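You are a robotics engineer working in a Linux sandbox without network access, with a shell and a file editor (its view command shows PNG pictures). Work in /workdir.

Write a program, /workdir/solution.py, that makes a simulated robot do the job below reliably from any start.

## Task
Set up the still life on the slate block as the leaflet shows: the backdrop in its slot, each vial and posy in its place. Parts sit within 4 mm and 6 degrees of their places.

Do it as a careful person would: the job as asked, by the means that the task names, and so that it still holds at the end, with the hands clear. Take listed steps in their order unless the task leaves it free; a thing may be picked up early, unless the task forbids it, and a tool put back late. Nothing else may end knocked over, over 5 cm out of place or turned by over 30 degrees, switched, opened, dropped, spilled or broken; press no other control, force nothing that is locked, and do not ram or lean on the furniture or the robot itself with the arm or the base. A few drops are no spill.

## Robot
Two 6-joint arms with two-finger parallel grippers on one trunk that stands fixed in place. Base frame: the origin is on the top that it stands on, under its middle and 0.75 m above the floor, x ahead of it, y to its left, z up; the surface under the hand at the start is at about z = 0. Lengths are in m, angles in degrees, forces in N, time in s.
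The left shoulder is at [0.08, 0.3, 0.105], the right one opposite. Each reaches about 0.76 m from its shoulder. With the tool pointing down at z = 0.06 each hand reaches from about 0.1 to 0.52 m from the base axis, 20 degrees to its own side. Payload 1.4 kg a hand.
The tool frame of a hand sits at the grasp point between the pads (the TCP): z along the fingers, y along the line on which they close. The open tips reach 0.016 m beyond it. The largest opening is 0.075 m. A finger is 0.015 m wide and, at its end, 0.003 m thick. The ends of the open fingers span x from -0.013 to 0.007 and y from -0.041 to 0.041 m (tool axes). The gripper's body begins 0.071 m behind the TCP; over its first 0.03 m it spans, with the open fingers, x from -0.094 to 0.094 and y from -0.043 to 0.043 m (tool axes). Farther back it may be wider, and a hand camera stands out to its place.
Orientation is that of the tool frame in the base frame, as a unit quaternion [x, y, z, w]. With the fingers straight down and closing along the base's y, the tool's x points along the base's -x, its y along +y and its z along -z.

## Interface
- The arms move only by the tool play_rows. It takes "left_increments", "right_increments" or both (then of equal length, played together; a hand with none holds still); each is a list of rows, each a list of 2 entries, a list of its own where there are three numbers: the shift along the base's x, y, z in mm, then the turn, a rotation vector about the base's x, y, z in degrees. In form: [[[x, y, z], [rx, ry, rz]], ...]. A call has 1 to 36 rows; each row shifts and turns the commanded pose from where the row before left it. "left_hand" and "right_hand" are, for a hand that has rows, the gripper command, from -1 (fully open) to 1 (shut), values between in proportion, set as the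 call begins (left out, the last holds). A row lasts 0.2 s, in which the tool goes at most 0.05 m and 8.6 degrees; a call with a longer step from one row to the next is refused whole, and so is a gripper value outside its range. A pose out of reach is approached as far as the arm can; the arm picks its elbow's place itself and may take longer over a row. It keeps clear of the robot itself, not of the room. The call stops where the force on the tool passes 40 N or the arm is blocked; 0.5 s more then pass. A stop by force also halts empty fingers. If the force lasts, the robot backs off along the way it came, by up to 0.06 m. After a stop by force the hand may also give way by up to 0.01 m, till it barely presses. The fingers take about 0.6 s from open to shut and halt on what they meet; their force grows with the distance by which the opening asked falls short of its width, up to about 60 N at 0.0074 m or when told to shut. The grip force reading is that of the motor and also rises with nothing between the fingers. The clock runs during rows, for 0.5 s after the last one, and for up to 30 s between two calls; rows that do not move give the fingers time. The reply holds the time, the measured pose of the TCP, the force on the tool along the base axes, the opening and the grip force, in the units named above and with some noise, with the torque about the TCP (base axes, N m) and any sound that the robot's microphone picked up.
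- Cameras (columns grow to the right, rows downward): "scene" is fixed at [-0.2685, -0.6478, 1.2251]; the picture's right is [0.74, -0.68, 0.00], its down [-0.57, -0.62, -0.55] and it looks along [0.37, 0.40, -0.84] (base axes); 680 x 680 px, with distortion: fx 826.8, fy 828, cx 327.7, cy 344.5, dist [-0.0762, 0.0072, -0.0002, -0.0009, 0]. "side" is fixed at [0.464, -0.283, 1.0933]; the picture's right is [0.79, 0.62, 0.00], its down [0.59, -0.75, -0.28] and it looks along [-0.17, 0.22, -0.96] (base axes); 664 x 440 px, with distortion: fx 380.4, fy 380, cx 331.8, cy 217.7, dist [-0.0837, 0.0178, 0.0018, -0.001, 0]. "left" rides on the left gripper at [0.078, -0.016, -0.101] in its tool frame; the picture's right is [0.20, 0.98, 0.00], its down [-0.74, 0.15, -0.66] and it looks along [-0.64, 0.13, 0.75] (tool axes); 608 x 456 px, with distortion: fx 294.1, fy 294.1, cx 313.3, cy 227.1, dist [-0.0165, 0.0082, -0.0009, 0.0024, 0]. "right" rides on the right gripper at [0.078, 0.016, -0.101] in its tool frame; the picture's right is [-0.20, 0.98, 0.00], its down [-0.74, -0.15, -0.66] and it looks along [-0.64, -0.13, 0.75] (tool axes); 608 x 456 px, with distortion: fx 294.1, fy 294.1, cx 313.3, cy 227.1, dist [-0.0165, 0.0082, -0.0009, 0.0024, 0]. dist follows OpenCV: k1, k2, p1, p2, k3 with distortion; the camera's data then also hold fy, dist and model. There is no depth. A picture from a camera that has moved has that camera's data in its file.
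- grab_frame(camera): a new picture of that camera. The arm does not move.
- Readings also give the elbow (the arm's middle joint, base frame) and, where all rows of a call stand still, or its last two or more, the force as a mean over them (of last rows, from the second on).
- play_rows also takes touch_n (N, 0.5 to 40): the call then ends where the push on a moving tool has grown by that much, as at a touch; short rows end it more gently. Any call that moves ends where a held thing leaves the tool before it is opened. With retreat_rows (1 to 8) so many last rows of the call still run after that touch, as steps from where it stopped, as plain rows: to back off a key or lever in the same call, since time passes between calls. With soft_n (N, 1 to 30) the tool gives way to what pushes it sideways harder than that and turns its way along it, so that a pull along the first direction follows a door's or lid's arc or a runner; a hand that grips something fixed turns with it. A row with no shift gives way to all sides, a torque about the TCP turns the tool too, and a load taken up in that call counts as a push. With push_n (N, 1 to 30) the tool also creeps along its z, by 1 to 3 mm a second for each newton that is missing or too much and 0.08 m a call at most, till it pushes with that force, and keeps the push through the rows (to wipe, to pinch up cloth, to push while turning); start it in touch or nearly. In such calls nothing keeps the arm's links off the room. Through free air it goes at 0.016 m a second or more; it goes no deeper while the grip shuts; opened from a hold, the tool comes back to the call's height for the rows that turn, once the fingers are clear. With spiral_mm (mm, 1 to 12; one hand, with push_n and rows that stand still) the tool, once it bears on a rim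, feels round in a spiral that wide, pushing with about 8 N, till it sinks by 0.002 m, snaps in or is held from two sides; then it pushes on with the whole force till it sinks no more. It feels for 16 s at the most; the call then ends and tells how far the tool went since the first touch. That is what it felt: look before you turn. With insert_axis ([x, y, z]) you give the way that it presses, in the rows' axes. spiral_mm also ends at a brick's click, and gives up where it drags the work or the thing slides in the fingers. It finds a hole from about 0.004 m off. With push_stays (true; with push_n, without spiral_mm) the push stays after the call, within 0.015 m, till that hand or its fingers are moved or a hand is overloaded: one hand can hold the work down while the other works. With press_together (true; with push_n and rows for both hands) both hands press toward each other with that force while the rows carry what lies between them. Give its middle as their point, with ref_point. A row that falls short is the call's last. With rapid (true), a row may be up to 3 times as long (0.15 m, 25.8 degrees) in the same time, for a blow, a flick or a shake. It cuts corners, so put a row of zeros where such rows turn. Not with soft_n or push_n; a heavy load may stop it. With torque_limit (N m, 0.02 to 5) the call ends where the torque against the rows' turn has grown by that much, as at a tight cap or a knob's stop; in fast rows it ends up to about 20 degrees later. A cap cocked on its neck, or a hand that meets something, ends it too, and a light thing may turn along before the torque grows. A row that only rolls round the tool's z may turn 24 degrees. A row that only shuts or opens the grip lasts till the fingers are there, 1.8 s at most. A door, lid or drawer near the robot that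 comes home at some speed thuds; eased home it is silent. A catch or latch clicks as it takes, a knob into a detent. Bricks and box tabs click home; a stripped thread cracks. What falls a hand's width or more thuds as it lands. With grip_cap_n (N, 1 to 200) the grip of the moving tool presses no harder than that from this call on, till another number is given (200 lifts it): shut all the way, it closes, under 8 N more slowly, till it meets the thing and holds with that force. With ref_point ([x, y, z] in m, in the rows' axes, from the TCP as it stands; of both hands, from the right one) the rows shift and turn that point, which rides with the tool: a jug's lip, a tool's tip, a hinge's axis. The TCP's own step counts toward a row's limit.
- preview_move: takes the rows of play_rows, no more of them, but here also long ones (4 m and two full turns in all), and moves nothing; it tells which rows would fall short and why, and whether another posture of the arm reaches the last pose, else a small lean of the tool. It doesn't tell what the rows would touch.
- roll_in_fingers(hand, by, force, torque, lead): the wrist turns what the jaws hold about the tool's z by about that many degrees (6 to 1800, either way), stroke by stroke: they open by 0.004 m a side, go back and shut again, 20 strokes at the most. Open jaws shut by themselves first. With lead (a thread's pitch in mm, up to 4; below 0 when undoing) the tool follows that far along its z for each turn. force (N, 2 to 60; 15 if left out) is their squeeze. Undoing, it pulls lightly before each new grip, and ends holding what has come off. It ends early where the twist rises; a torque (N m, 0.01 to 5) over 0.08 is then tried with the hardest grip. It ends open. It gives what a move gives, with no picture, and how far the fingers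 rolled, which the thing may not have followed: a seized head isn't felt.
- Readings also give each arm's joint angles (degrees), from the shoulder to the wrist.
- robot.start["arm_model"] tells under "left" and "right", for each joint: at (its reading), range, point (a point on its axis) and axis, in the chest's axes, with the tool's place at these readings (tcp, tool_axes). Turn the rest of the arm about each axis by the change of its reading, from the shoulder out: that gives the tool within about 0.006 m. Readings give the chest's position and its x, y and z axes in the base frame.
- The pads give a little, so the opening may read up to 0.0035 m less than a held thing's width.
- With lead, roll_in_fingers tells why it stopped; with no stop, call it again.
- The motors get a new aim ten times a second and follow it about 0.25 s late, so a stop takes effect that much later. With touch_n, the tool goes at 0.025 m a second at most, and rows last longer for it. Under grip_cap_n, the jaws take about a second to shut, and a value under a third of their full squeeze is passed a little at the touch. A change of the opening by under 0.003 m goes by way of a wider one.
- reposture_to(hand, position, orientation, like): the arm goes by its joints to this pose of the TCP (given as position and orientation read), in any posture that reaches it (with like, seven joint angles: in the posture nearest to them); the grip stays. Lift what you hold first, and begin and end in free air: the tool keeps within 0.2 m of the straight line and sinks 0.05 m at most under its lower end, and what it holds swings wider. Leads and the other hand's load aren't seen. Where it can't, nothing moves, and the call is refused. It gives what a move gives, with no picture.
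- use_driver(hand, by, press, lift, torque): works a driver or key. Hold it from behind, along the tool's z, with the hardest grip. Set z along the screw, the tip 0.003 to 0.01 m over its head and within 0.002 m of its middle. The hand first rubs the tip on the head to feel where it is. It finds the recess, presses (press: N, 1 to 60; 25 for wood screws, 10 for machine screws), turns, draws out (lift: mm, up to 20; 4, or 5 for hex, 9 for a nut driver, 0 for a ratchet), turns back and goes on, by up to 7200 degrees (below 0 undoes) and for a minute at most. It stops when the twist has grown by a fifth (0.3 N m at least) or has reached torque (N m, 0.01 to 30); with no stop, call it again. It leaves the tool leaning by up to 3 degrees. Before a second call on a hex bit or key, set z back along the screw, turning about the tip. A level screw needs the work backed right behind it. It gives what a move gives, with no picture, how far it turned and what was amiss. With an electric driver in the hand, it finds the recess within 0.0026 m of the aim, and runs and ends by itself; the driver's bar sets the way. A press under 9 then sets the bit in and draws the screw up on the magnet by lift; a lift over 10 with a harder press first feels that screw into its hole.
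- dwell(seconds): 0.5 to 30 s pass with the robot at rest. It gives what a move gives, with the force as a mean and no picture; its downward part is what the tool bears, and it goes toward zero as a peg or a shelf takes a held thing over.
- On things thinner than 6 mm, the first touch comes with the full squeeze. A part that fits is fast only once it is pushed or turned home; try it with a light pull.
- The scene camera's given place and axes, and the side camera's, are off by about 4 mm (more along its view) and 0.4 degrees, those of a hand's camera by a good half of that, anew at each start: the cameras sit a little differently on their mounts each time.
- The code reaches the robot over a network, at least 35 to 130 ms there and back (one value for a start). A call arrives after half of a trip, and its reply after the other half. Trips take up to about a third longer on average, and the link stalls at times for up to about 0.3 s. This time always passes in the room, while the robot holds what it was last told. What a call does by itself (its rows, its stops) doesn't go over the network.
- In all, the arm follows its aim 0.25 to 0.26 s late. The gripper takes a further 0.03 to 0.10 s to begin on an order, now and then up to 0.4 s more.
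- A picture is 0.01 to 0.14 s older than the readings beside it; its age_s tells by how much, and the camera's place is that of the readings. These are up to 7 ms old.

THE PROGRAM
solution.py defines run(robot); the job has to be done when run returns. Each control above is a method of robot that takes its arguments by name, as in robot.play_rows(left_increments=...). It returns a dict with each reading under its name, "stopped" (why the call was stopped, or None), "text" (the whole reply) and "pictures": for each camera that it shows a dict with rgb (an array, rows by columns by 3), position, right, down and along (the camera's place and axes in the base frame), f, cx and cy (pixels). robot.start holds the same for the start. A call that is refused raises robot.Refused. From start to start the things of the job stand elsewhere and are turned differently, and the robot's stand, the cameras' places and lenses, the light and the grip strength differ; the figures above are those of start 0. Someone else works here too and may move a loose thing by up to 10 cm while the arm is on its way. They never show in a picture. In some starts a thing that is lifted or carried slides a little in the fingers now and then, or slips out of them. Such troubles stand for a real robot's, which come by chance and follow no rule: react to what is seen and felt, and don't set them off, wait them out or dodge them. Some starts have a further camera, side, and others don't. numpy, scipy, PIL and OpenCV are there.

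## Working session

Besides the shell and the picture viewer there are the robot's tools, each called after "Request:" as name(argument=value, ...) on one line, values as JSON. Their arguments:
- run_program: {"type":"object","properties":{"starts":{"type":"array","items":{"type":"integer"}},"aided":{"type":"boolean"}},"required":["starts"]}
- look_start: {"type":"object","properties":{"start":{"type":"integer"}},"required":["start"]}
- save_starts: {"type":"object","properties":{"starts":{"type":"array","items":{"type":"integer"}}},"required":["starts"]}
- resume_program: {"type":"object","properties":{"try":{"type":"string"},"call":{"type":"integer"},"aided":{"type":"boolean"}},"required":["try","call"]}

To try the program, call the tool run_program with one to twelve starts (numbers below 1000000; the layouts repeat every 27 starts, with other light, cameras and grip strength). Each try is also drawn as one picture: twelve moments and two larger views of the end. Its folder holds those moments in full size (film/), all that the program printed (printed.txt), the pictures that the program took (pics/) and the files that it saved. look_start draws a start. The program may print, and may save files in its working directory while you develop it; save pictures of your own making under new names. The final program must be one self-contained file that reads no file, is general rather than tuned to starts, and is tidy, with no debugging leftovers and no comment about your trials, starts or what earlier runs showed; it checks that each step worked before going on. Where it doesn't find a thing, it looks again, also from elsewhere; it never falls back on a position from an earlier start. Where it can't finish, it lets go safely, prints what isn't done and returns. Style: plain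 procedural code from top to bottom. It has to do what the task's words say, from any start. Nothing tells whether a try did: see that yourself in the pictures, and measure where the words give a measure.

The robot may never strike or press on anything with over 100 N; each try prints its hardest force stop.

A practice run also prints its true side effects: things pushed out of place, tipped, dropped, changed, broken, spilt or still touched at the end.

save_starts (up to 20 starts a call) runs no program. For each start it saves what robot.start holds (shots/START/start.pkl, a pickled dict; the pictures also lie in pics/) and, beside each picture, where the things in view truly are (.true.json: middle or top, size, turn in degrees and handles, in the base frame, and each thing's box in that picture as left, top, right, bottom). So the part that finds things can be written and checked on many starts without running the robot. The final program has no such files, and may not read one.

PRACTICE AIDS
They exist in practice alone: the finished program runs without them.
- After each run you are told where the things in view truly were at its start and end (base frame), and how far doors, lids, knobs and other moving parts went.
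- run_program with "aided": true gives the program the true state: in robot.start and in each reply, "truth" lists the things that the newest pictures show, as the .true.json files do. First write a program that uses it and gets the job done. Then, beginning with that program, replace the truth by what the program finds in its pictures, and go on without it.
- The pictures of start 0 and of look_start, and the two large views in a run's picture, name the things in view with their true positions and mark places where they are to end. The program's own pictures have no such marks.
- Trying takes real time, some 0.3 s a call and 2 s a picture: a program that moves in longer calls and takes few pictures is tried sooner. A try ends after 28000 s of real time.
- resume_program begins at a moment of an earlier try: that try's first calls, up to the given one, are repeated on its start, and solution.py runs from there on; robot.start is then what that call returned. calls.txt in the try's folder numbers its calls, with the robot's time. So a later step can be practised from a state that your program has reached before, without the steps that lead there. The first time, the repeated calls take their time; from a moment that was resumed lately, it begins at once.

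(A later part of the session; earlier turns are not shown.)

```bash
cd /workdir && cat src/a_kin.py src/b_cam.py src/c_room.py
```

```text
import itertools

import cv2
import numpy as np
from scipy.linalg import block_diag
from scipy.spatial.transform import Rotation

# ---------------------------------------------------------------- frames

UP = np.array([0.0, 0.0, 1.0])
RANDOM = np.random.default_rng(0)


def unit(v):
    v = np.asarray(v, float)
    return v / (np.linalg.norm(v, axis=-1, keepdims=True) + 1e-12)


def turn(vector):
    return Rotation.from_rotvec(vector).as_matrix()


def turn_vector(matrix):
    return Rotation.from_matrix(matrix).as_rotvec()


def frame(rotation=np.eye(3), position=(0, 0, 0)):
    rotation, position = np.asarray(rotation, float), np.asarray(position, float)
    out = np.zeros(np.broadcast_shapes(rotation.shape[:-2], position.shape[:-1]) + (4, 4))
    out[..., :3, :3], out[..., :3, 3], out[..., 3, 3] = rotation, position, 1
    return out


def flat_frame(x, y, yaw, z=0.0):
    return frame(about(2, yaw), (x, y, z))


def inverse(pose):
    back = np.swapaxes(pose[..., :3, :3], -1, -2)
    return frame(back, -(back @ pose[..., :3, 3:])[..., 0])


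def apply(pose, points):
    return np.asarray(points, float) @ pose[:3, :3].T + pose[:3, 3]


def shifted(pose, offset):
    return frame(pose[..., :3, :3], pose[..., :3, 3] + offset)


def nudge(six):
    """The pose for a shift and a rotation vector (..., 6)."""
    six = np.asarray(six, float)
    return frame(turn(six[..., 3:]), six[..., :3])


def six_of(pose):
    return np.concatenate([pose[..., :3, 3], turn_vector(pose[..., :3, :3])], -1)


def adjoint(pose):
    """Takes a small shift and turn from the pose's own axes to those that it is given in."""
    rotation = pose[:3, :3]
    return np.block([[rotation, np.cross(pose[:3, 3], rotation.T).T], [np.zeros((3, 3)), rotation]])


def about(axis, angle):
    """Rotation matrices about a coordinate axis, for any array of angles."""
    angle = np.asarray(angle, float)
    i, j = (axis + 1) % 3, (axis + 2) % 3
    out = np.zeros(angle.shape + (3, 3))
    out[..., axis, axis] = 1
    out[..., i, i] = out[..., j, j] = np.cos(angle)
    out[..., j, i] = np.sin(angle)
    out[..., i, j] = -out[..., j, i]
    return out


def yaw_of(vector):
    return np.arctan2(vector[1], vector[0])


def wrap(angle):
    return (angle + np.pi) % (2 * np.pi) - np.pi


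# ---------------------------------------------------------------- arm kinematics

HANDS = ("left", "right")
OTHER = {"left": "right", "right": "left"}
FOOT = {"left": np.array([0.06, 0.3, 0.0]), "right": np.array([0.06, -0.3, 0.0])}
JOINT_AXIS = (2, 1, 1, 1, 2, 0)
LINK = np.array([[0.02, 0, 0.105], [0, 0, 0.264], [0.245, 0, 0.06], [0.074, 0, 0], [0, 0, 0], [0.1663, 0, -0.044]])
TOOL_AXES = np.array([[0, 0, 1.0], [0, 1, 0], [-1, 0, 0]])
JOINT_LOW = np.radians([-146, -88, -88, -88, -84, -118])
JOINT_HIGH = np.radians([146, 118, 85, 88, 84, 118])
JOINT_LEVER = np.array([0.45, 0.45, 0.4, 0.3, 0.25, 0.18])
PARKED = {hand: np.radians([0, -35, 8, 70, 0, 0]) for hand in HANDS}
LOOKOUT = np.radians([0, -25, -5, 80, 0, 0])

# How each arm's foot and joints are off from their readings, as far as the pictures have shown it.
STAND = {hand: np.eye(4) for hand in HANDS}
JOINT_OFFSET = {hand: np.zeros(6) for hand in HANDS}


def chain(hand, q):
    """Each link's rotation and origin, and the tool's pose, for joint angles q (..., 6)."""
    q = np.asarray(q, float)
    rotation, point = STAND[hand][:3, :3], apply(STAND[hand], FOOT[hand]) + np.zeros(q.shape[:-1] + (3,))
    rotations, points = [], []
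    for k in range(6):
        rotation = rotation @ about(JOINT_AXIS[k], q[..., k])
        rotations.append(rotation)
        points.append(point)
        point = point + rotation @ LINK[k]
    return rotations, points, frame(rotation @ TOOL_AXES, point)


def tool_pose(hand, q):
    return chain(hand, q)[2]


def joints_for(hand, pose):
    """Joint angles for tool poses (..., 4, 4) and the room left to the nearest limit (below 0: out of reach)."""
    pose = inverse(STAND[hand]) @ pose
    flange = pose[..., :3, :3] @ TOOL_AXES.T
    wrist = pose[..., :3, 3] - flange @ LINK[5] - FOOT[hand]
    q1 = np.arctan2(wrist[..., 1], wrist[..., 0])
    local = about(2, -q1) @ flange
    pitch = np.arctan2(-local[..., 2, 0], local[..., 0, 0])
    q5 = np.arcsin(np.clip(local[..., 1, 0], -1, 1))
    q6 = np.arctan2(-local[..., 1, 2], local[..., 1, 1])
    out = np.hypot(wrist[..., 0], wrist[..., 1]) - LINK[0, 0] - LINK[3, 0] * np.cos(pitch)
    high = wrist[..., 2] - LINK[0, 2] + LINK[3, 0] * np.sin(pitch)
    upper, fore = LINK[1, 2], np.linalg.norm(LINK[2])
    cosine = (out ** 2 + high ** 2 - upper ** 2 - fore ** 2) / (2 * upper * fore)
    bend = np.arccos(np.clip(cosine, -1, 1))
    q2 = np.arctan2(out, high) - np.arctan2(fore * np.sin(bend), upper + fore * np.cos(bend))
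    q3 = bend - np.arctan2(LINK[2, 0], LINK[2, 2])
    q = np.stack([q1, q2, q3, wrap(pitch - q2 - q3), q5, q6], -1)
    low, high = JOINT_LOW + np.maximum(JOINT_OFFSET[hand], 0), JOINT_HIGH + np.minimum(JOINT_OFFSET[hand], 0)
    room = np.minimum(np.minimum(q - low, high - q).min(-1), (bend - 0.3) / 3)
    return q, room
from a_kin import *
# ---------------------------------------------------------------- cameras

MOUNT = {"left": nudge([0.0782, -0.0162, -0.101, -0.5996, -0.4877, 1.3039]),
         "right": nudge([0.0782, 0.0162, -0.101, -0.515, -0.6322, 1.69])}
VIEW_NUMBERS = itertools.count()


def make_view(name, picture):
    axes = np.array([picture["right"], picture["down"], picture["along"]], float).T
    return {"name": name, "number": next(VIEW_NUMBERS), "rgb": np.array(picture["rgb"], np.uint8),
            "f": np.array([picture["f"], picture.get("fy", picture["f"])], float),
            "c": np.array([picture["cx"], picture["cy"]], float),
            "dist": np.array(picture.get("dist", np.zeros(5)), float),
            "read": frame(turn(turn_vector(axes)), picture["position"]),
            "pose": frame(turn(turn_vector(axes)), picture["position"])}


def pixels(view, local):
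    """Pixels of points given in the camera's frame; far outside the picture for what it cannot see."""
    depth = np.maximum(local[..., 2], 1e-6)
    x, y = np.clip(local[..., 0] / depth, -20, 20), np.clip(local[..., 1] / depth, -20, 20)
    k1, k2, p1, p2, k3 = view["dist"].tolist()
    (fx, fy), (cx, cy) = view["f"].tolist(), view["c"].tolist()
    r2 = np.minimum(x * x + y * y, 2.5)
    gain = 1 + r2 * (k1 + r2 * (k2 + r2 * k3)) + 2 * (p1 * y + p2 * x)
    return np.stack([(x * gain + p2 * r2) * fx + cx, (y * gain + p1 * r2) * fy + cy], -1)


def project(view, points):
    return pixels(view, apply(inverse(view["pose"]), points))


def rays(view, uv):
    """Unit rays through pixels, in the camera's frame."""
    matrix = np.array([[view["f"][0], 0, view["c"][0]], [0, view["f"][1], view["c"][1]], [0, 0, 1]])
    flat = cv2.undistortPoints(np.asarray(uv, float).reshape(-1, 1, 2), matrix, view["dist"])[:, 0]
    return unit(np.c_[flat, np.ones(len(flat))])


def on_level(view, uv, z):
    way = rays(view, uv) @ view["pose"][:3, :3].T
    eye = view["pose"][:3, 3]
    return eye + way * ((z - eye[2]) / np.minimum(way[:, 2:], -1e-3))


def sample(image, uv):
    """Bilinear samples of an image at pixels (..., 2); zero outside."""
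    flat = np.asarray(uv, np.float32).reshape(-1, 2)
    grid = np.zeros((-(-max(len(flat), 1) // 512) * 512, 2), np.float32)
    grid[:len(flat)] = flat
    out = cv2.remap(image, grid.reshape(-1, 512, 2), None, cv2.INTER_LINEAR)
    return out.reshape((-1,) + image.shape[2:])[:len(flat)].reshape(np.shape(uv)[:-1] + image.shape[2:])
from a_kin import *
from b_cam import *
# ---------------------------------------------------------------- the parts and their places

BLOCK_HALF = np.array([0.11, 0.043])
BLOCK_TOP, BLOCK_FLOOR = 0.03, 0.008
HOLE_PITCH, HOLE_Y, HOLE_RADIUS = 0.065, -0.018, 0.01012
SLOT_Y, SLOT_HALF = 0.031, np.array([0.0908, 0.0018])
BOARD_HALF, BOARD_HEIGHT, BOARD_THICK = 0.09, 0.22, 0.003
VIAL_RADIUS, VIAL_FLOOR, RIM_RADIUS, RIM_HALF = 0.01, 0.005, 0.0086, 0.001
VIAL_HEIGHT = {"blue": 0.072, "orange": 0.088, "green": 0.056}
STEM_RADIUS, POSY_HEAD, POSY_RESTING, POSY_SLOPE = 0.0055, 0.175, 0.014, 0.085
TABLE_HALF = np.array([0.6, 0.4])

# The leaflet, seen with the backdrop behind: from the left, yellow in blue, teal in orange, pink in green.
COLUMN = {"blue": -1, "orange": 0, "green": 1, "yellow": -1, "teal": 0, "pink": 1}
VIALS, POSIES = ("blue", "orange", "green"), ("yellow", "teal", "pink")
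VIAL_OF = dict(zip(POSIES, VIALS))
THINGS = ("block", "board") + VIALS + POSIES


def kind_of(name):
    return "vial" if name in VIALS else "posy" if name in POSIES else name


def title_of(name):
    return f"{name} {kind_of(name)}" if name in COLUMN else name


def middle_of(name):
    return UP * {"board": BOARD_HEIGHT / 2, "block": BLOCK_TOP, "posy": 0.105}.get(kind_of(name), VIAL_HEIGHT.get(name, 0) / 2)


def place_of(name, block):
    """Where a part's frame (at its foot, z along it) is to end."""
    if name == "board":
        return block @ frame(position=(0, SLOT_Y, BLOCK_FLOOR))
    return block @ frame(position=(COLUMN[name] * HOLE_PITCH, HOLE_Y, BLOCK_FLOOR + VIAL_FLOOR * (name in POSIES)))


def holder_of(board):
    return flat_frame(*board[:2, 3], yaw_of(board[:3, 0]))


def mouth_height(name):
    return BLOCK_FLOOR + VIAL_HEIGHT[VIAL_OF[name]] if name in POSIES else BLOCK_TOP


def lying(pose, height, back, slope=0.0):
    """The frame of a long part that lies along a level pose's x, with its foot so far back."""
    return pose @ frame(about(1, np.pi / 2 - slope), (0, 0, height)) @ frame(position=(0, 0, -back))


def on_table(table, points, margin=0.0):
    return (abs(apply(inverse(table), points)[..., :2]) < TABLE_HALF - margin).all(-1)


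# ---------------------------------------------------------------- room for the arm

FINGER_BALLS = 0.001 * np.array([(x, y, z, r) for z, y, r, row in (
    (13, 1.5, 3.5, (0,)), (6, 2, 3.5, (1, -5)), (-2, 2.5, 4, (1, -5, -11)), (-11, 3.5, 5, (0, -10, -20)),
    (-21, 6.5, 7.5, (-2, -15, -28)), (-34, 10, 10.5, (-5, -22, -40)), (-50, 12, 13, (-7, -30, -55)),
    (-61, 12, 13, (-60, -81)), (-72, 11, 13, (-8, -44, -80))) for x in row])
PALM_BALLS = 0.001 * np.array(
    [(x, y, -78, 13) for x in (-8, -26, -44, -62, -80) for y in (-31, 31)]
    + [(x, y, -78, 13) for x in (-8, -80) for y in (-10, 10)]
    + [(-76, y, -100, 17) for y in (-9, 9)] + [(-12, y, -92, 12) for y in (-26, 0, 26)]
    + [(-44, 0, z, 31) for z in (-100, -122, -144, -166)]
    + [(x, 0, -118, 14) for x in (0, 20, 40, 60)])
ARM_BALLS = ((1, [(0, 0, 0.16, 0.04), (0, 0, 0.21, 0.04)]),
             (2, [(0, 0, 0, 0.055)] + [(x, 0, 0.06, 0.036) for x in (0.04, 0.08, 0.12, 0.16, 0.2)]),
             (3, [(0, 0, 0, 0.044), (0.03, 0, 0.01, 0.036), (0.072, 0, 0.055, 0.035), (0.072, 0, 0.08, 0.036)]))


def slab(pose, centre, half, rounding=0.0):
    """An obstacle: a box grown by a radius."""
    pose = pose @ frame(position=centre)
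    span = np.abs(pose[:3, :3]) @ half + rounding
    return pose[:3, :3], pose[:3, 3], np.asarray(half, float), rounding, span


def rod(a, b, radius):
    along = unit(np.subtract(b, a))
    side = unit(np.cross(along, [0.36, 0.8, 0.48]))
    pose = frame(np.array([side, np.cross(along, side), along]).T, np.add(a, b) / 2)
    return slab(pose, (0, 0, 0), (0, 0, np.linalg.norm(np.subtract(b, a)) / 2), radius)


def grown(solid, by):
    return (*solid[:3], solid[3] + by, solid[4] + by)


def solids(name, pose):
    kind = kind_of(name)
    if kind == "vial":
        return [slab(pose, (0, 0, VIAL_HEIGHT[name] / 2), (0.004, 0.004, VIAL_HEIGHT[name] / 2 - 0.005), 0.006)]
    if kind == "posy":
        return [slab(pose, (0, 0, 0.075), (0, 0, 0.07), 0.008), slab(pose, (0, 0, 0.175), (0, 0, 0.02), 0.027)]
    if kind == "leaflet":
        return [slab(pose @ frame(about(0, -0.505), (0, -0.023, 0.1325)), (0, 0.02, 0), (0.21, 0.02, 0.151), 0.004),
                slab(pose, (0, 0.05, 0.07), (0.21, 0.047, 0.07), 0.004)]
    if kind == "table":
        return [slab(pose, (0, 0.91, 1), (2, 0.5, 1.5)), slab(pose, (1.25, 0, 1), (0.5, 2, 1.5)),
                slab(pose, (-1.22, 0, 0), (0.5, 0.5, 0.27))]
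    if kind == "unseen":
        return [slab(pose, (1.22, 0, 0), (1, 2, 0.24)), slab(np.eye(4), (1, 0, 0), (1, 2, 0.1))]
    centre, half = {"block": ((0, 0, 0.015), (0.11, 0.043, 0.015)), "board": ((0, 0, 0.11), (0.09, 0.002, 0.11)),
                    "holder": ((0, 0, 0.013), (0.04, 0.03, 0.013)), "rest": ((0, 0, 0.007), (0.012, 0.1, 0.0075))}[kind]
    return [slab(pose, centre, half)]


def part_balls(name):
    """Balls that cover a carried part, in its own frame."""
    if name in VIALS:
        return np.array([(0, 0, z, 0.011) for z in np.linspace(0.009, VIAL_HEIGHT[name] - 0.009, 6)])
    if name in POSIES:
        return np.array([(0, 0, z, 0.007) for z in np.arange(0.005, 0.135, 0.012)]
                        + [(0, 0, z, 0.023) for z in (0.155, 0.173, 0.191)])
    return np.array([(x, 0, z, 0.004) for x in np.linspace(-0.087, 0.087, 11) for z in np.linspace(0.003, 0.217, 12)
                     if abs(x) > 0.08 or z < 0.01 or z > 0.21 or abs(abs(x) - 0.035) < 0.005])


def body_solids(hand, other_q, berth=0.0):
    """The arms' feet, and with an extra berth the trunk and the other arm."""
    rotations, points, tool = chain(OTHER[hand], other_q)
    feet = [rod((0, 0, 0), (0, 0, 0.06), 0.057), rod(FOOT[hand], FOOT[hand] + [0, 0, 0.1], 0.06),
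            *[slab(np.eye(4), foot, (0.037, 0.1, 0.066), 0.005) for foot in FOOT.values()]]
    trunk = [rod((-0.01, 0, 0.11), (-0.161, 0, 0.544), 0.03), rod((-0.161, 0, 0.56), (-0.113, 0, 0.669), 0.08)]
    arm = [rod(points[0], points[1], 0.06), rod(points[1], points[2], 0.056),
           rod(points[2] + rotations[2] @ [0.03, 0, 0.06], points[3], 0.046),
           rod(points[4], points[4] + rotations[3] @ [0, 0, 0.08], 0.04),
           rod(points[3], apply(tool, (-0.044, 0, -0.1)), 0.046),
           slab(tool, (-0.044, 0, -0.07), (0.046, 0.06, 0.03), 0.004),
           slab(tool, (-0.02, 0, -0.014), (0.024, 0.045, 0.028), 0.004),
           rod(apply(tool, (0, 0, -0.12)), apply(tool, (0.083, 0, -0.107)), 0.034)]
    return feet + [grown(solid, berth / 2) for solid in trunk] + [grown(solid, berth) for solid in arm]


def arm_balls(hand, q, width, load):
    rotations, points, tool = chain(hand, q)
    finger = FINGER_BALLS + [0, width / 2, 0, 0]
    camera = np.r_[apply(MOUNT[hand], (0, 0, -0.007)), 0.02]
    balls = np.vstack([finger, finger * [1, -1, 1, 1], PALM_BALLS, camera, load])
    centres = [balls[:, :3] @ np.swapaxes(tool[:, :3, :3], 1, 2) + tool[:, None, :3, 3]]
    radii = [balls[:, 3]]
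    for k, link in ARM_BALLS:
        link = np.array(link)
        centres.append(link[:, :3] @ np.swapaxes(rotations[k], 1, 2) + points[k][:, None])
        radii.append(link[:, 3])
    return np.concatenate(centres, 1), np.concatenate(radii), len(balls), points


def gap_to_rod(centres, a, b):
    along, offset = (b - a)[:, None], centres - a[:, None]
    share = np.clip((offset * along).sum(-1) / (along * along).sum(-1), 0, 1)
    return np.linalg.norm(offset - share[..., None] * along, axis=-1)


def clearance(hand, q, obstacles, width, load=np.zeros((0, 4)), limit=0.04):
    """For each posture, the least gap between the arm with its load and the room, up to a limit."""
    q = np.atleast_2d(q)
    if len(q) > 500:
        return np.concatenate([clearance(hand, some, obstacles, width, load, limit) for some in np.array_split(q, 2)])
    centres, radii, in_hand, points = arm_balls(hand, q, width, load)
    gaps = np.minimum(centres[..., 2] - radii + 0.008 * (radii < 0.0036), limit)
    some = np.r_[0:in_hand - len(load):3, in_hand - len(load) - 1:in_hand]
    own = (gap_to_rod(centres[:, some], points[1], points[2]) - radii[some] - 0.045).min(1)
    some = np.r_[in_hand - len(load) - 1:in_hand]
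    own = np.minimum(own, (gap_to_rod(centres[:, some], centres[:, in_hand + 3], points[3]) - radii[some] - 0.035).min(1))
    own = np.minimum(own, np.einsum("ni,ni->n", points[4] - points[0], unit((points[1] - points[0]) @ STAND[hand][:3, :3] * [1, 1, 0])) - 0.05)
    flat, flat_gaps = centres.reshape(-1, 3), gaps.reshape(-1)
    x, y, z = np.ascontiguousarray(flat.T, np.float32)
    reach = np.tile(radii + limit, len(centres)).astype(np.float32)
    for rotation, centre, half, rounding, span in obstacles:
        (cx, cy, cz), (sx, sy, sz) = centre.tolist(), span.tolist()
        near = np.flatnonzero(np.maximum(np.maximum(abs(x - cx) - sx, abs(y - cy) - sy), abs(z - cz) - sz) < reach)
        if len(near):
            beyond = np.maximum(np.abs((flat[near] - centre) @ rotation) - half, 0)
            gap = np.sqrt(np.einsum("ij,ij->i", beyond, beyond)) - rounding - reach[near] + limit
            flat_gaps[near] = np.minimum(flat_gaps[near], gap)
    return np.minimum(flat_gaps.reshape(gaps.shape).min(1), own)
```

```bash
cd /workdir && cat src/d_see.py
```

```text
from c_room import *
# ---------------------------------------------------------------- what the pictures show

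# Colour classes as (hue, half range, least saturation), and contrasts as weights on log red, green and blue.
HUES = {"blue": (221, 20, 0.3), "green": (108, 28, 0.33), "orange": (19, 8, 0.55), "teal": (172, 20, 0.35),
        "pink": (346, 13, 0.42), "yellow": (45, 12, 0.645), "straw": (38, 14, 0.44), "wood": (32, 8, 0.44)}
CONTRASTS = {"dark": (-1, -1, -1), "light": (1.4, 1.4, 1.4), "pale": (-8, 0, 8), "warm": (3.3, 0, -3.3),
             "paper": (-1, 0, 5), "bluer": (-3.3, 0, 3.3), "greener": (-6, 6, 0), "redder": (5, -5, 0),
             "any": (-8, 0, 8)}
EDGE_DOUBT = {"block": 0.15, "board": 0.4, "vial": 0.25, "posy": 0.45}
GLASS = {"blue": "bluer", "green": "greener", "orange": "redder"}
FINGER_HULL = 0.001 * np.array([(3, 0, 16), (-3, 0, 16), (3, 3, 16), (-3, 3, 16), (4, 0, -60), (4, 24, -42),
                                (4, 24, -85), (-60, 0, -40), (-92, 0, -50), (-92, 24, -85)])
WORKSPACE = (-0.05, 0.8), (-0.9, 0.9)
RECENT_MAPS = {}


def feature(rgb, key):
    """A colour class (0 to 1) or a contrast (about 1 across a clear edge) of colours (n, m, 3)."""
    if key in CONTRASTS:
        return np.log(rgb + 12) @ np.array(CONTRASTS[key], np.float32)
    hue, spread, least = HUES[key]
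    hsv = cv2.cvtColor(rgb.astype(np.float32) / 255, cv2.COLOR_RGB2HSV)
    return (np.clip((spread - abs((hsv[..., 0] - hue + 180) % 360 - 180)) / 4 + 0.5, 0, 1)
            * np.clip((hsv[..., 1] - least) / 0.12 + 0.5, 0, 1) * np.clip(hsv[..., 2] / 0.08 - 1, 0, 1))


def smoothed(view):
    return cv2.GaussianBlur(view["rgb"].astype(np.float32), (0, 0), 0.7)


def feature_map(view, key):
    tag = view["number"], key
    RECENT_MAPS[tag] = RECENT_MAPS.pop(tag) if tag in RECENT_MAPS else feature(smoothed(view), key)
    if len(RECENT_MAPS) > 36:
        del RECENT_MAPS[next(iter(RECENT_MAPS))]
    return RECENT_MAPS[tag]


def corners(x, y, z):
    return np.array([(a, b, c) for a in x for b in y for c in z], float)


def mask_robot(view, joints, widths, mount):
    """Notes for each pixel how many centimetres the view is free of the robot."""
    free = np.full(view["rgb"].shape[:2], 255, np.uint8)
    balls = [np.c_[np.linspace(a, b, count), np.full(count, radius)] for a, b, radius, count in (
        ((0, 0, 0.02), (0, 0, 0.06), 0.05, 2), ((-0.01, 0, 0.11), (-0.161, 0, 0.544), 0.018, 30),
        ((-0.161, 0, 0.544), (-0.161, 0, 0.7), 0.02, 8), ((-0.113, -0.025, 0.669), (-0.113, 0.025, 0.669), 0.05, 2))]
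    for hand in HANDS:
        if hand == view["name"]:
            half = widths[hand] / 2
            finger = FINGER_HULL + [0, half, 0]
            for hull in (finger, finger * [1, -1, 1], corners((-0.09, 0.004), (-0.043, 0.043), (-0.1, -0.066)),
                         corners((-0.02, 0.004), (-half, 0.04 - half), (-0.07, -0.058))):
                outline = pixels(view, apply(inverse(mount), hull)).astype(np.int32)
                cv2.fillConvexPoly(free, cv2.convexHull(outline), 0)
        else:
            centres, radii, _, points = arm_balls(hand, joints[hand][None], widths[hand], np.zeros((0, 4)))
            balls += [np.c_[centres[0], radii], np.c_[np.linspace(points[1][0], points[2][0], 9), np.full(9, 0.042)],
                      [np.r_[FOOT[hand] + [0, 0, 0.05], 0.05]]]
    balls = np.vstack(balls)
    balls = balls[np.argsort(-np.linalg.norm(balls[:, :3] - view["pose"][:3, 3], axis=1))]
    local, beyond = apply(inverse(view["pose"]), balls[:, :3]), free.copy()
    for uv, point, radius in zip(pixels(view, local), local, balls[:, 3]):
        if point[2] > 0.5 * np.linalg.norm(point):
            size = view["f"][0] * (radius + 0.006) * np.linalg.norm(point) / point[2] ** 2
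            cv2.circle(beyond, (int(uv[0]), int(uv[1])), int(size), max(100 * (np.linalg.norm(point) - radius) - 4, 0), -1)
    free[[0, -1]], free[:, [0, -1]] = 0, 0
    view["free"] = cv2.erode(np.minimum(free, beyond), np.ones((5, 5), np.uint8))


def uncovered(view, uv, distance=2.54):
    return sample(view["free"], uv) > 100 * distance


# An outline is a list of strokes: points, outward normals, tangents, how deep the inside is, and its feature.

def stroke(a, b, normal, count, key, depth=1.0):
    share = (np.arange(count)[:, None] + 0.5) / count
    return (np.array(a) * (1 - share) + np.array(b) * share, np.tile(np.array(normal, float), (count, 1)),
            np.tile(unit(np.subtract(b, a)), (count, 1)), depth, key)


def ring(centre, radius, count, key):
    angle = np.arange(count) * 2 * np.pi / count
    normal = np.c_[np.cos(angle), np.sin(angle), 0 * angle]
    return centre + radius * normal, normal, np.cross(UP, normal), radius, key


def rectangle(centre, u, v, counts, key):
    centre, u, v = np.array(centre), np.array(u), np.array(v)
    return [stroke(centre + s * b - a, centre + s * b + a, s * unit(b), count, key, np.linalg.norm(b))
            for a, b, count in ((u, v, counts[0]), (v, u, counts[1])) for s in (-1, 1)]


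def flanks(radius, low, high, count, key):
    """Both sides of a round thing that is seen from along -y."""
    return [stroke((s * radius, 0, low), (s * radius, 0, high), (s, 0, 0), count, key, radius) for s in (-1, 1)]


def cap(z, way, key, half=0.003, count=1, y=0.0):
    return stroke((-half, y, z), (half, y, z), (0, 0, way), count, key)


def hole_rings(count, filled=()):
    return [ring(np.array([COLUMN[name] * HOLE_PITCH, HOLE_Y, BLOCK_TOP]), HOLE_RADIUS, count, "dark")
            for name in VIALS if name not in filled]


def rough_outline(name):
    kind = kind_of(name)
    if kind == "vial":
        return flanks(0.009, 0.003, VIAL_HEIGHT[name] - 0.006, 4, name) + [
            cap(-0.002, -1, name), cap(VIAL_HEIGHT[name], 1, name)]
    if kind == "posy":
        return flanks(0.017, 0.15, 0.195, 4, name) + flanks(0.005, 0.0, 0.12, 6, "straw") + [
            cap(0, -1, "straw"), cap(0.2, 1, name, 0.008, 2)]
    if kind == "block":
        return (rectangle((0, 0, BLOCK_TOP), (BLOCK_HALF[0], 0, 0), (0, BLOCK_HALF[1], 0), (5, 2), "pale") + hole_rings(4)
                + rectangle((0, SLOT_Y, BLOCK_TOP), (SLOT_HALF[0], 0, 0), (0, SLOT_HALF[1], 0), (5, 1), "dark")[:1])
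    if kind == "board":
        return rectangle((0, 0, BOARD_HEIGHT / 2), (BOARD_HALF, 0, 0), (0, 0, BOARD_HEIGHT / 2), (6, 6), "pale")[1:] + [
            stroke((s * 0.05, 0, 0), (s * 0.09, 0, 0), (0, 0, -1), 1, "pale") for s in (-1, 1)] + [
            stroke((-0.04, s * 0.032, 0.003), (0.04, s * 0.032, 0.003), (0, s * 0.8, -0.6), 3, "wood") for s in (-1, 1)]
    if kind == "leaflet":
        return rectangle((0, -0.023, 0.1325), (0.21, 0, 0), (0, 0.0735, 0.1325), (8, 6), "paper")
    if kind == "table":
        return rectangle((0, 0, 0), (TABLE_HALF[0] - 0.008, 0, 0), (0, TABLE_HALF[1] - 0.008, 0), (18, 10), "light")
    return rectangle((0, 0, 0.012), (0.013, 0, 0), (0, 0.1, 0), (2, 8), "redder")


def facing(poses, eye):
    """The turn about a round thing's own axis that has it seen from along -y."""
    local = np.einsum("...ij,...i->...j", poses[..., :3, :3], eye - poses[..., :3, 3])
    return about(2, np.arctan2(local[..., 0], -local[..., 1]))


def fine_outline(name, pose, view):
    """The edges of a thing that show in a view, in the thing's frame."""
    eye = apply(inverse(pose), view["pose"][:3, 3])
    pixel = np.linalg.norm(eye) / view["f"][0]
    if name == "block":
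        return block_outline(eye, pixel, view["seated"])
    if name == "board":
        return board_outline(eye, pixel, pose[2, :3])
    if name in VIALS:
        return vial_outline(name, eye, pixel)
    # The fingers squeeze a posy thin along its whole length.
    thin = np.linalg.norm(unit(eye[:2]) * [min(view["gripped"].get(name, 1) / 0.012, 1), 1])
    return round_outline(eye, [cap(0, -1, "warm", 0.003, 5, -0.004 * np.sign(eye[2]))], "warm",
                         [(0.005 * thin, 0.018, 0.09, 20), (0.0058 * thin, 0.007, 0.014, 3), (0.0058 * thin, 0.094, 0.115, 10)])


def block_outline(eye, pixel, seated):
    """The vials that stand in the block count as parts of it."""
    strokes = hole_rings(24, seated)
    if "board" not in seated:
        slot = max(SLOT_HALF[1], 1.1 * pixel / max(unit(eye[1:])[1], 0.3))
        strokes += rectangle((0, SLOT_Y, BLOCK_TOP), (SLOT_HALF[0], 0, 0), (0, slot, 0), (24, 2), "dark")
    for points, normal, tangent, depth, _ in rectangle((0, 0, BLOCK_TOP), (BLOCK_HALF[0], 0, 0), (0, BLOCK_HALF[1], 0), (24, 12), ""):
        side_seen = unit(eye - points.mean(0)) @ normal[0]
        if side_seen < -0.01:
            strokes.append((points, normal, tangent, depth, "dark"))
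        if side_seen * BLOCK_TOP > 4.4 * pixel:
            strokes.append((points * [1, 1, 0], 0 * normal - UP, tangent, depth, "dark"))
        if side_seen > 0.5 * np.linalg.norm(eye) and not (normal[0, 1] > 0 and "board" in seated):
            strokes.append((points, normal, tangent, depth, "any"))
    for name in VIALS:
        if name in seated:
            foot = place_of(name, np.eye(4))[:3, 3]
            strokes += [(points + foot, *rest) for points, *rest in vial_outline(name, eye - foot, pixel, BLOCK_TOP - BLOCK_FLOOR)]
    return strokes


def board_outline(eye, pixel, up):
    near, strokes = np.array([0, np.sign(eye[1]) * BOARD_THICK / 2, 0]), []
    for points, normal, tangent, depth, key in rectangle(
            (0, 0, BOARD_HEIGHT / 2), (BOARD_HALF, 0, 0), (0, 0, BOARD_HEIGHT / 2), (40, 40), "any"):
        rim_seen = unit(eye - points.mean(0)) @ normal[0]
        if rim_seen * BOARD_THICK > 1.5 * pixel and up @ normal[0] > 0.7:
            strokes += [(points - near, normal, tangent, depth, "light"), (points + near, normal, tangent, depth, "dark")]
        else:
            strokes.append((points - near * np.sign(rim_seen), normal, tangent, depth, key))
    return strokes


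def vial_outline(name, eye, pixel, sunk=0.0):
    top, strokes = VIAL_HEIGHT[name] * UP, []
    steep = unit(eye - top)[2]
    points, normal, tangent, depth, _ = ring(top, RIM_RADIUS, 24, "")
    half_rim = np.maximum(1.1 * pixel * np.hypot(normal[:, 1] / max(steep, 0.01), normal[:, 0]), RIM_HALF)
    sharp = half_rim < (0.0024 if sunk else 0.0014)
    for way, key in ((-1, "dark"), (1, "light")):
        strokes.append(((points + way * half_rim[:, None] * normal)[sharp], normal[sharp], tangent[sharp], depth, key))
    if sunk and steep > 0.93:
        return round_outline(eye, strokes, "", [])
    if not sunk and (eye[2] < 0 or top[2] * np.hypot(*unit(eye)[:2]) > 0.004 + 3 * pixel):
        points, normal, tangent, depth, key = ring(np.zeros(3), VIAL_RADIUS, 24, GLASS[name])
        front = normal[:, 1] * np.sign(eye[2]) < -0.45
        strokes.append((points[front], normal[front] - UP, tangent[front], depth, key))
    return round_outline(eye, strokes, GLASS[name], [(VIAL_RADIUS, sunk + 0.004, top[2] - 0.004, 10 if sunk else 16)])


def round_outline(eye, strokes, key, sections):
    """These strokes and the flanks of round sections, turned to face the eye."""
    away = np.hypot(eye[0], eye[1])
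    for radius, low, high, count in sections:
        if away > 3 * radius:
            strokes += [(points * [np.sqrt(1 - (radius / away) ** 2), 1, 1] - [0, radius ** 2 / away, 0], *rest)
                        for points, *rest in flanks(radius, low, high, count, key)]
    spin = facing(np.eye(4), eye).T
    return [(points @ spin, normal @ spin, tangent @ spin, *rest) for points, normal, tangent, *rest in strokes]


def match(views, name, poses, gap):
    """How well each pose's outline parts the thing's colour from its surroundings, and how much of it is in view."""
    strokes = rough_outline(name)
    count = sum(len(s[0]) for s in strokes)
    total, seen = np.zeros(len(poses)), np.zeros(len(poses))
    for view in views:
        rotation = poses[:, :3, :3]
        if name in COLUMN:
            rotation = rotation @ facing(poses, view["pose"][:3, 3])
        rotation = (np.swapaxes(rotation, 1, 2) @ view["pose"][:3, :3]).astype(np.float32)
        origin = apply(inverse(view["pose"]), poses[:, None, :3, 3]).astype(np.float32)
        for points, normal, _, depth, key in strokes:
            probes = np.vstack([points - normal * min(gap, depth), points + normal * gap]).astype(np.float32)
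            uv = pixels(view, probes @ rotation + origin).reshape(len(poses), 2, -1, 2)
            value, free = sample(feature_map(view, key), uv), uncovered(view, uv).all(1)
            total += (np.clip(value[:, 0] - value[:, 1], -0.5, 1) * free).sum(1)
            seen += free.sum(1)
    results = [(total / (seen + 0.6 * count), seen / count)]
    if name == "block":
        results += [match(views, part, place_of(part, poses), gap) for part in views[-1]["seated"] - set(POSIES)]
    return np.sum(results, 0)


def search(views, name, poses, spread, hinge=np.eye(4), gap=0.012):
    """The pose that matches best, starting from these and varying them about the hinge in ever finer steps."""
    score = np.concatenate([match(views, name, poses[k:k + 4000], gap)[0] for k in range(0, len(poses), 4000)])
    for keep in (60, 20, 6, 2, 1):
        poses = poses[np.argsort(-score)[:keep]]
        steps = RANDOM.uniform(-1, 1, (max(60, 600 // len(poses)), 6)) @ spread.T
        steps[0] = 0
        trials = poses[:, None] @ (hinge @ nudge(steps) @ inverse(hinge))
        gap, spread = max(0.7 * gap, 0.004), 0.55 * spread
        score = match(views, name, trials.reshape(-1, 4, 4), gap)[0].reshape(len(poses), -1)
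        poses, score = trials[np.arange(len(poses)), score.argmax(1)], score.max(1)
    return poses[0], score[0]


def level_poses(places, yaws, z=0.0):
    places = np.c_[places[:, :2], np.full(len(places), z)]
    return frame(about(2, np.radians(yaws))[None], places[:, None]).reshape(-1, 4, 4)


def grid(x, y, step):
    return np.stack(np.meshgrid(np.arange(*x, step), np.arange(*y, step), [0.0]), -1).reshape(-1, 3)


def coloured_places(views, key, table, z, count):
    """The spots at this height over the table that most look like the colour."""
    places = grid(*WORKSPACE, 0.006)
    places = places[on_table(table, places, 0.025)] + z * UP
    total, seen = 0.0, 0.5
    for view in views:
        uv = project(view, places)
        free = uncovered(view, uv)
        total, seen = total + sample(feature_map(view, key), uv) * free, seen + free
    return places[np.argsort(-total / seen)[:count]]


def slate_places(views):
    """The spots that are bluer and darker than most."""
    places = grid(*WORKSPACE, 0.012) + BLOCK_TOP * UP
    places = places[np.linalg.norm(places, axis=1) < 0.7]
    total, seen = 0.0, 0.5
    for view in views:
        uv = project(view, places)
        free = uncovered(view, uv)
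        slate = sample(feature_map(view, "pale"), uv) + 0.3 * sample(feature_map(view, "dark"), uv)
        if free.any():
            total, seen = total + np.clip(slate - np.median(slate[free]), 0, 1.5) * free, seen + free
    return places[np.argsort(-total / seen)[:900]]


def find_table(views):
    poses = level_poses(grid((0.0, 0.5), (-0.4, 0.4), 0.02), np.arange(-150, -29, 2.5))
    feet = np.einsum("nij,nki->nkj", poses[:, :2, :2], np.array([[0.06, 0.3], [0.06, -0.3], [0, 0]]) - poses[:, None, :2, 3])
    poses = poses[(abs(feet) < TABLE_HALF).all((1, 2))]
    return search(views, "table", poses, np.diag([0.015, 0.015, 0, 0, 0, 0.025]), gap=0.025)


def likely_poses(views, name, table):
    """Poses from which to search for a thing as it stands or lies on the table, how far to vary them, and how coarsely."""
    if name == "leaflet":
        poses = table @ level_poses(grid((-0.45, 0.45), (-0.1, 0.33), 0.02), np.arange(-30, 31, 5))
        return poses, (0.015, 0.015, 0, 0, 0, 0.06), 0.025
    if name == "block":
        return level_poses(slate_places(views), np.arange(0, 360, 8)), (0.008, 0.008, 0, 0, 0, 0.08), 0.012
    if name == "board":
        places = coloured_places(views, "wood", table, 0.015, 700)[:, None] + grid((-0.03, 0.04), (-0.03, 0.04), 0.01)
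        places = 0.012 * np.unique(np.round(places.reshape(-1, 3) / 0.012), axis=0)
        return level_poses(places, np.arange(0, 180, 7.5), 0.006), (0.008, 0.008, 0, 0.01, 0, 0.08), 0.015
    if name in VIALS:
        return level_poses(coloured_places(views, name, table, VIAL_HEIGHT[name] / 2, 400), [0]), (0.005, 0.005, 0, 0, 0, 0), 0.012
    poses = level_poses(coloured_places(views, name, table, 0.022, 120), np.arange(0, 360, 3))
    return lying(poses, 0.02, POSY_HEAD), (0, 0.005, 0.008, 0.04, 0, 0), 0.012


def find_anywhere(views, name, table):
    """The best matches for a thing, one after the other, each away from those before."""
    poses, spread, gap = likely_poses(views, name, table)
    while len(poses):
        pose = search(views, name, poses, np.diag(spread), frame(position=0.12 * UP * (name in POSIES)), gap)[0]
        yield pose
        poses = poses[np.linalg.norm((poses - pose) @ [0.05, 0, 0, 1], axis=1) > 0.06]


def find_near(views, name, old):
    """The best match for a thing that has been pushed along the table."""
    poses = old @ level_poses(grid((-0.12, 0.13), (-0.12, 0.13), 0.012), np.arange(-30, 31, 10))
    return search(views, name, poses, np.diag([0.01, 0.01, 0, 0, 0, 0.1]))


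def find_rest(views, posies):
    """The best match for the stem rest, near the ends of the posies' stems and across them."""
    middle = np.median(posies, 0)
    return find_near(views, "rest", flat_frame(*middle[:2, 3], yaw_of(middle[:3, 2])))[0]


def find_fallen(views, name, table):
    """The best matches for a vial (either way round) or a posy that lies on the bare table."""
    if name in POSIES:
        poses = level_poses(coloured_places(views, name, table, 0.022, 120), np.arange(0, 360, 3))
        poses = lying(poses, POSY_RESTING + 0.07 * POSY_SLOPE, POSY_HEAD, POSY_SLOPE)
        return [search(views, name, poses, np.diag([0, 0.005, 0.008, 0.04, 0, 0]), frame(position=0.12 * UP))[0]]
    half = VIAL_HEIGHT[name] / 2
    poses = lying(level_poses(coloured_places(views, name, table, VIAL_RADIUS, 150), np.arange(0, 180, 10)), VIAL_RADIUS, half)
    pose = search(views, name, poses, np.diag([0, 0.005, 0.005, 0.1, 0, 0]), frame(position=half * UP))[0]
    return [pose, pose @ frame(about(0, np.pi), 2 * half * UP)]


def in_sight(eye, points, blockers, within=False):
    """Which points no obstacle hides from the eye; those marked as within aren't hidden by one that they lie in."""
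    clear = np.ones(np.broadcast_shapes(np.shape(eye), np.shape(points))[:-1], bool)
    for rotation, centre, half, rounding, _ in blockers:
        start, way = (eye - centre) @ rotation, (points - eye) @ rotation + 1e-12
        a, b = (-half - rounding - 0.002 - start) / way, (half + rounding + 0.002 - start) / way
        enter, leave = np.minimum(a, b).max(-1), np.maximum(a, b).min(-1)
        clear &= (enter > leave) | (enter > 1) | (leave < 0) | (within & (leave > 1))
    return clear


def stands_out(eye, points, lookalikes):
    """Which points have none of these obstacles behind them."""
    return in_sight(eye, eye + 3 * (points - eye), lookalikes)


def colour_shares(views, name, pose, blockers):
    """For each view that shows a vial's body or a posy's head there, how much of that has the part's colour."""
    width, heights = (0.008, (0.16, 0.175, 0.19)) if name in POSIES else (0.005, VIAL_HEIGHT[name] * np.array([0.5, 0.65, 0.8]))
    shares = []
    for view in views:
        eye = view["pose"][:3, 3]
        points = apply(pose, corners((-width, 0, width), (0,), heights) @ facing(pose, eye).T)
        uv = project(view, points)
        seen = uncovered(view, uv, np.linalg.norm(points - eye, axis=1)) & in_sight(eye, points, blockers)
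        if seen.sum() > 5:
            shares.append(sample(feature_map(view, name), uv[seen]).mean())
    return np.array(shares)


def trace(view, to_camera, strokes, reach):
    """For each point of an outline, the nearest fitting edge in the picture: its pixel, its normal, seen, found."""
    points, normal, tangent = (np.vstack([s[k] for s in strokes]) for k in range(3))
    weights = np.vstack([np.tile(CONTRASTS[s[4]], (len(s[0]), 1)) for s in strokes])
    uv = pixels(view, apply(to_camera, points))
    along = unit(pixels(view, apply(to_camera, points + 1e-4 * tangent)) - uv)
    across = np.c_[-along[:, 1], along[:, 0]]
    across *= np.where(((pixels(view, apply(to_camera, points + 1e-4 * normal)) - uv) * across).sum(1) < 0, -1, 1)[:, None]
    steps = np.arange(-reach - 1.5, reach + 1.6, 0.5)
    line = uv[:, None] + across[:, None] * steps[:, None]
    rgb = sample(smoothed(view), [line + k * along[:, None] for k in (-1, 0, 1)]).mean(0)
    slope = np.linalg.norm(rgb[:, 2:] - rgb[:, :-2], axis=2)
    before, here, after = slope[:, 1:-3], slope[:, 2:-2], slope[:, 3:-1]
    tone = np.einsum("nsc,nc->ns", np.log(rgb + 12), weights)
    contrast = np.clip(tone[:, :-6] - tone[:, 6:], 0.4 * np.concatenate([[s[4] == "any"] * len(s[0]) for s in strokes])[:, None], 1)
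    merit = ((here >= before) & (here > after) & (here > 5) & (contrast > 0.15)) * contrast * np.minimum(here / 14, 1)
    merit = merit * np.exp(-(steps[3:-3] / reach) ** 2)
    pick = (np.arange(len(uv)), merit.argmax(1))
    offset = steps[3:-3][pick[1]] + 0.25 * (before - after)[pick] / np.minimum((before - 2 * here + after)[pick], -1e-6)
    seen = uncovered(view, line, np.linalg.norm(apply(to_camera, points), axis=1)[:, None]).all(1)
    return points, uv + across * offset[:, None], across, seen, merit[pick] > 0


def fit(view, name, pose, spread, blockers, lookalikes, start, first_reach):
    """Fits a thing's outline to the edges in a view, within the spread about its expected pose; each stroke may be a little off."""
    x, prior = six_of(inverse(pose) @ start), np.linalg.inv(spread)
    to_camera, doubt = inverse(view["pose"]) @ pose, EDGE_DOUBT[kind_of(name)]
    swell_doubt = 1e-6 + 0.0005 * (name in POSIES) * view["f"][0] / np.linalg.norm(apply(to_camera, 0.08 * UP))
    eye, swell = view["pose"][:3, 3], 0.0
    for reach in (first_reach, first_reach / 2, 2, 2):
        now = pose @ nudge(x)
        strokes = fine_outline(name, now, view)
        points, uv, across, seen, found = trace(view, to_camera @ nudge(x), strokes, reach + round(abs(swell)))
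        if name in VIALS and name == view["in hand"]:  # its rim stands out in front of the fingers
            seen |= points[:, 2] > VIAL_HEIGHT[name] - 0.001
        head = [grown(solids(name, now)[1], -0.008)] if name in POSIES else []
        on_vial = (points[:, 2] > BLOCK_TOP + 0.001) & (name == "block")
        seen &= in_sight(eye, apply(now, points), blockers + head, on_vial) & stands_out(eye, apply(now, points), lookalikes)
        member = np.repeat(np.eye(len(strokes)), [len(s[0]) for s in strokes], 0)
        member = np.c_[member * np.where(on_vial, 0.45, doubt)[:, None], np.full(len(points), swell_doubt)]
        points, uv, across, member = (values[found & seen] for values in (points, uv, across, member))
        varied = to_camera @ nudge(x + 1e-6 * np.eye(7, 6))
        misses = ((pixels(view, points @ np.swapaxes(varied[:, :3, :3], 1, 2) + varied[:, None, :3, 3]) - uv) * across).sum(-1)
        miss, slopes = misses[6], (misses[:6] - misses[6]).T / 1e-6
        for softness in (0.6, 0.4, 0.3, 0.25, 0.25):
            trust = 6 / (1 + ((miss - swell) / (softness * reach)) ** 2)
            shared = member * trust[:, None]
            offsets = np.linalg.solve(member.T @ shared + np.eye(len(member.T)), shared.T)
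            weight = np.diag(trust) - shared @ offsets
            information = slopes.T @ weight @ slopes
            step = np.linalg.solve(information + prior, slopes.T @ weight @ miss + prior @ x)
            x, miss = x - step, miss - slopes @ step
            swell = swell_doubt * offsets[-1] @ miss
    hits, own = int((abs(miss - swell) < 0.7 + member[:, :-1].sum(1)).sum()), block_diag(turn(x[3:]), turn(x[3:] / 2))
    return {"pose": pose @ nudge(x), "hits": hits, "visible": int(seen.sum()), "share": hits / max(seen.sum(), 1),
            "information": own.T @ information @ own,
            "rest": own.T @ np.linalg.solve(information + 0.1 * prior, slopes.T @ weight @ miss)}
```

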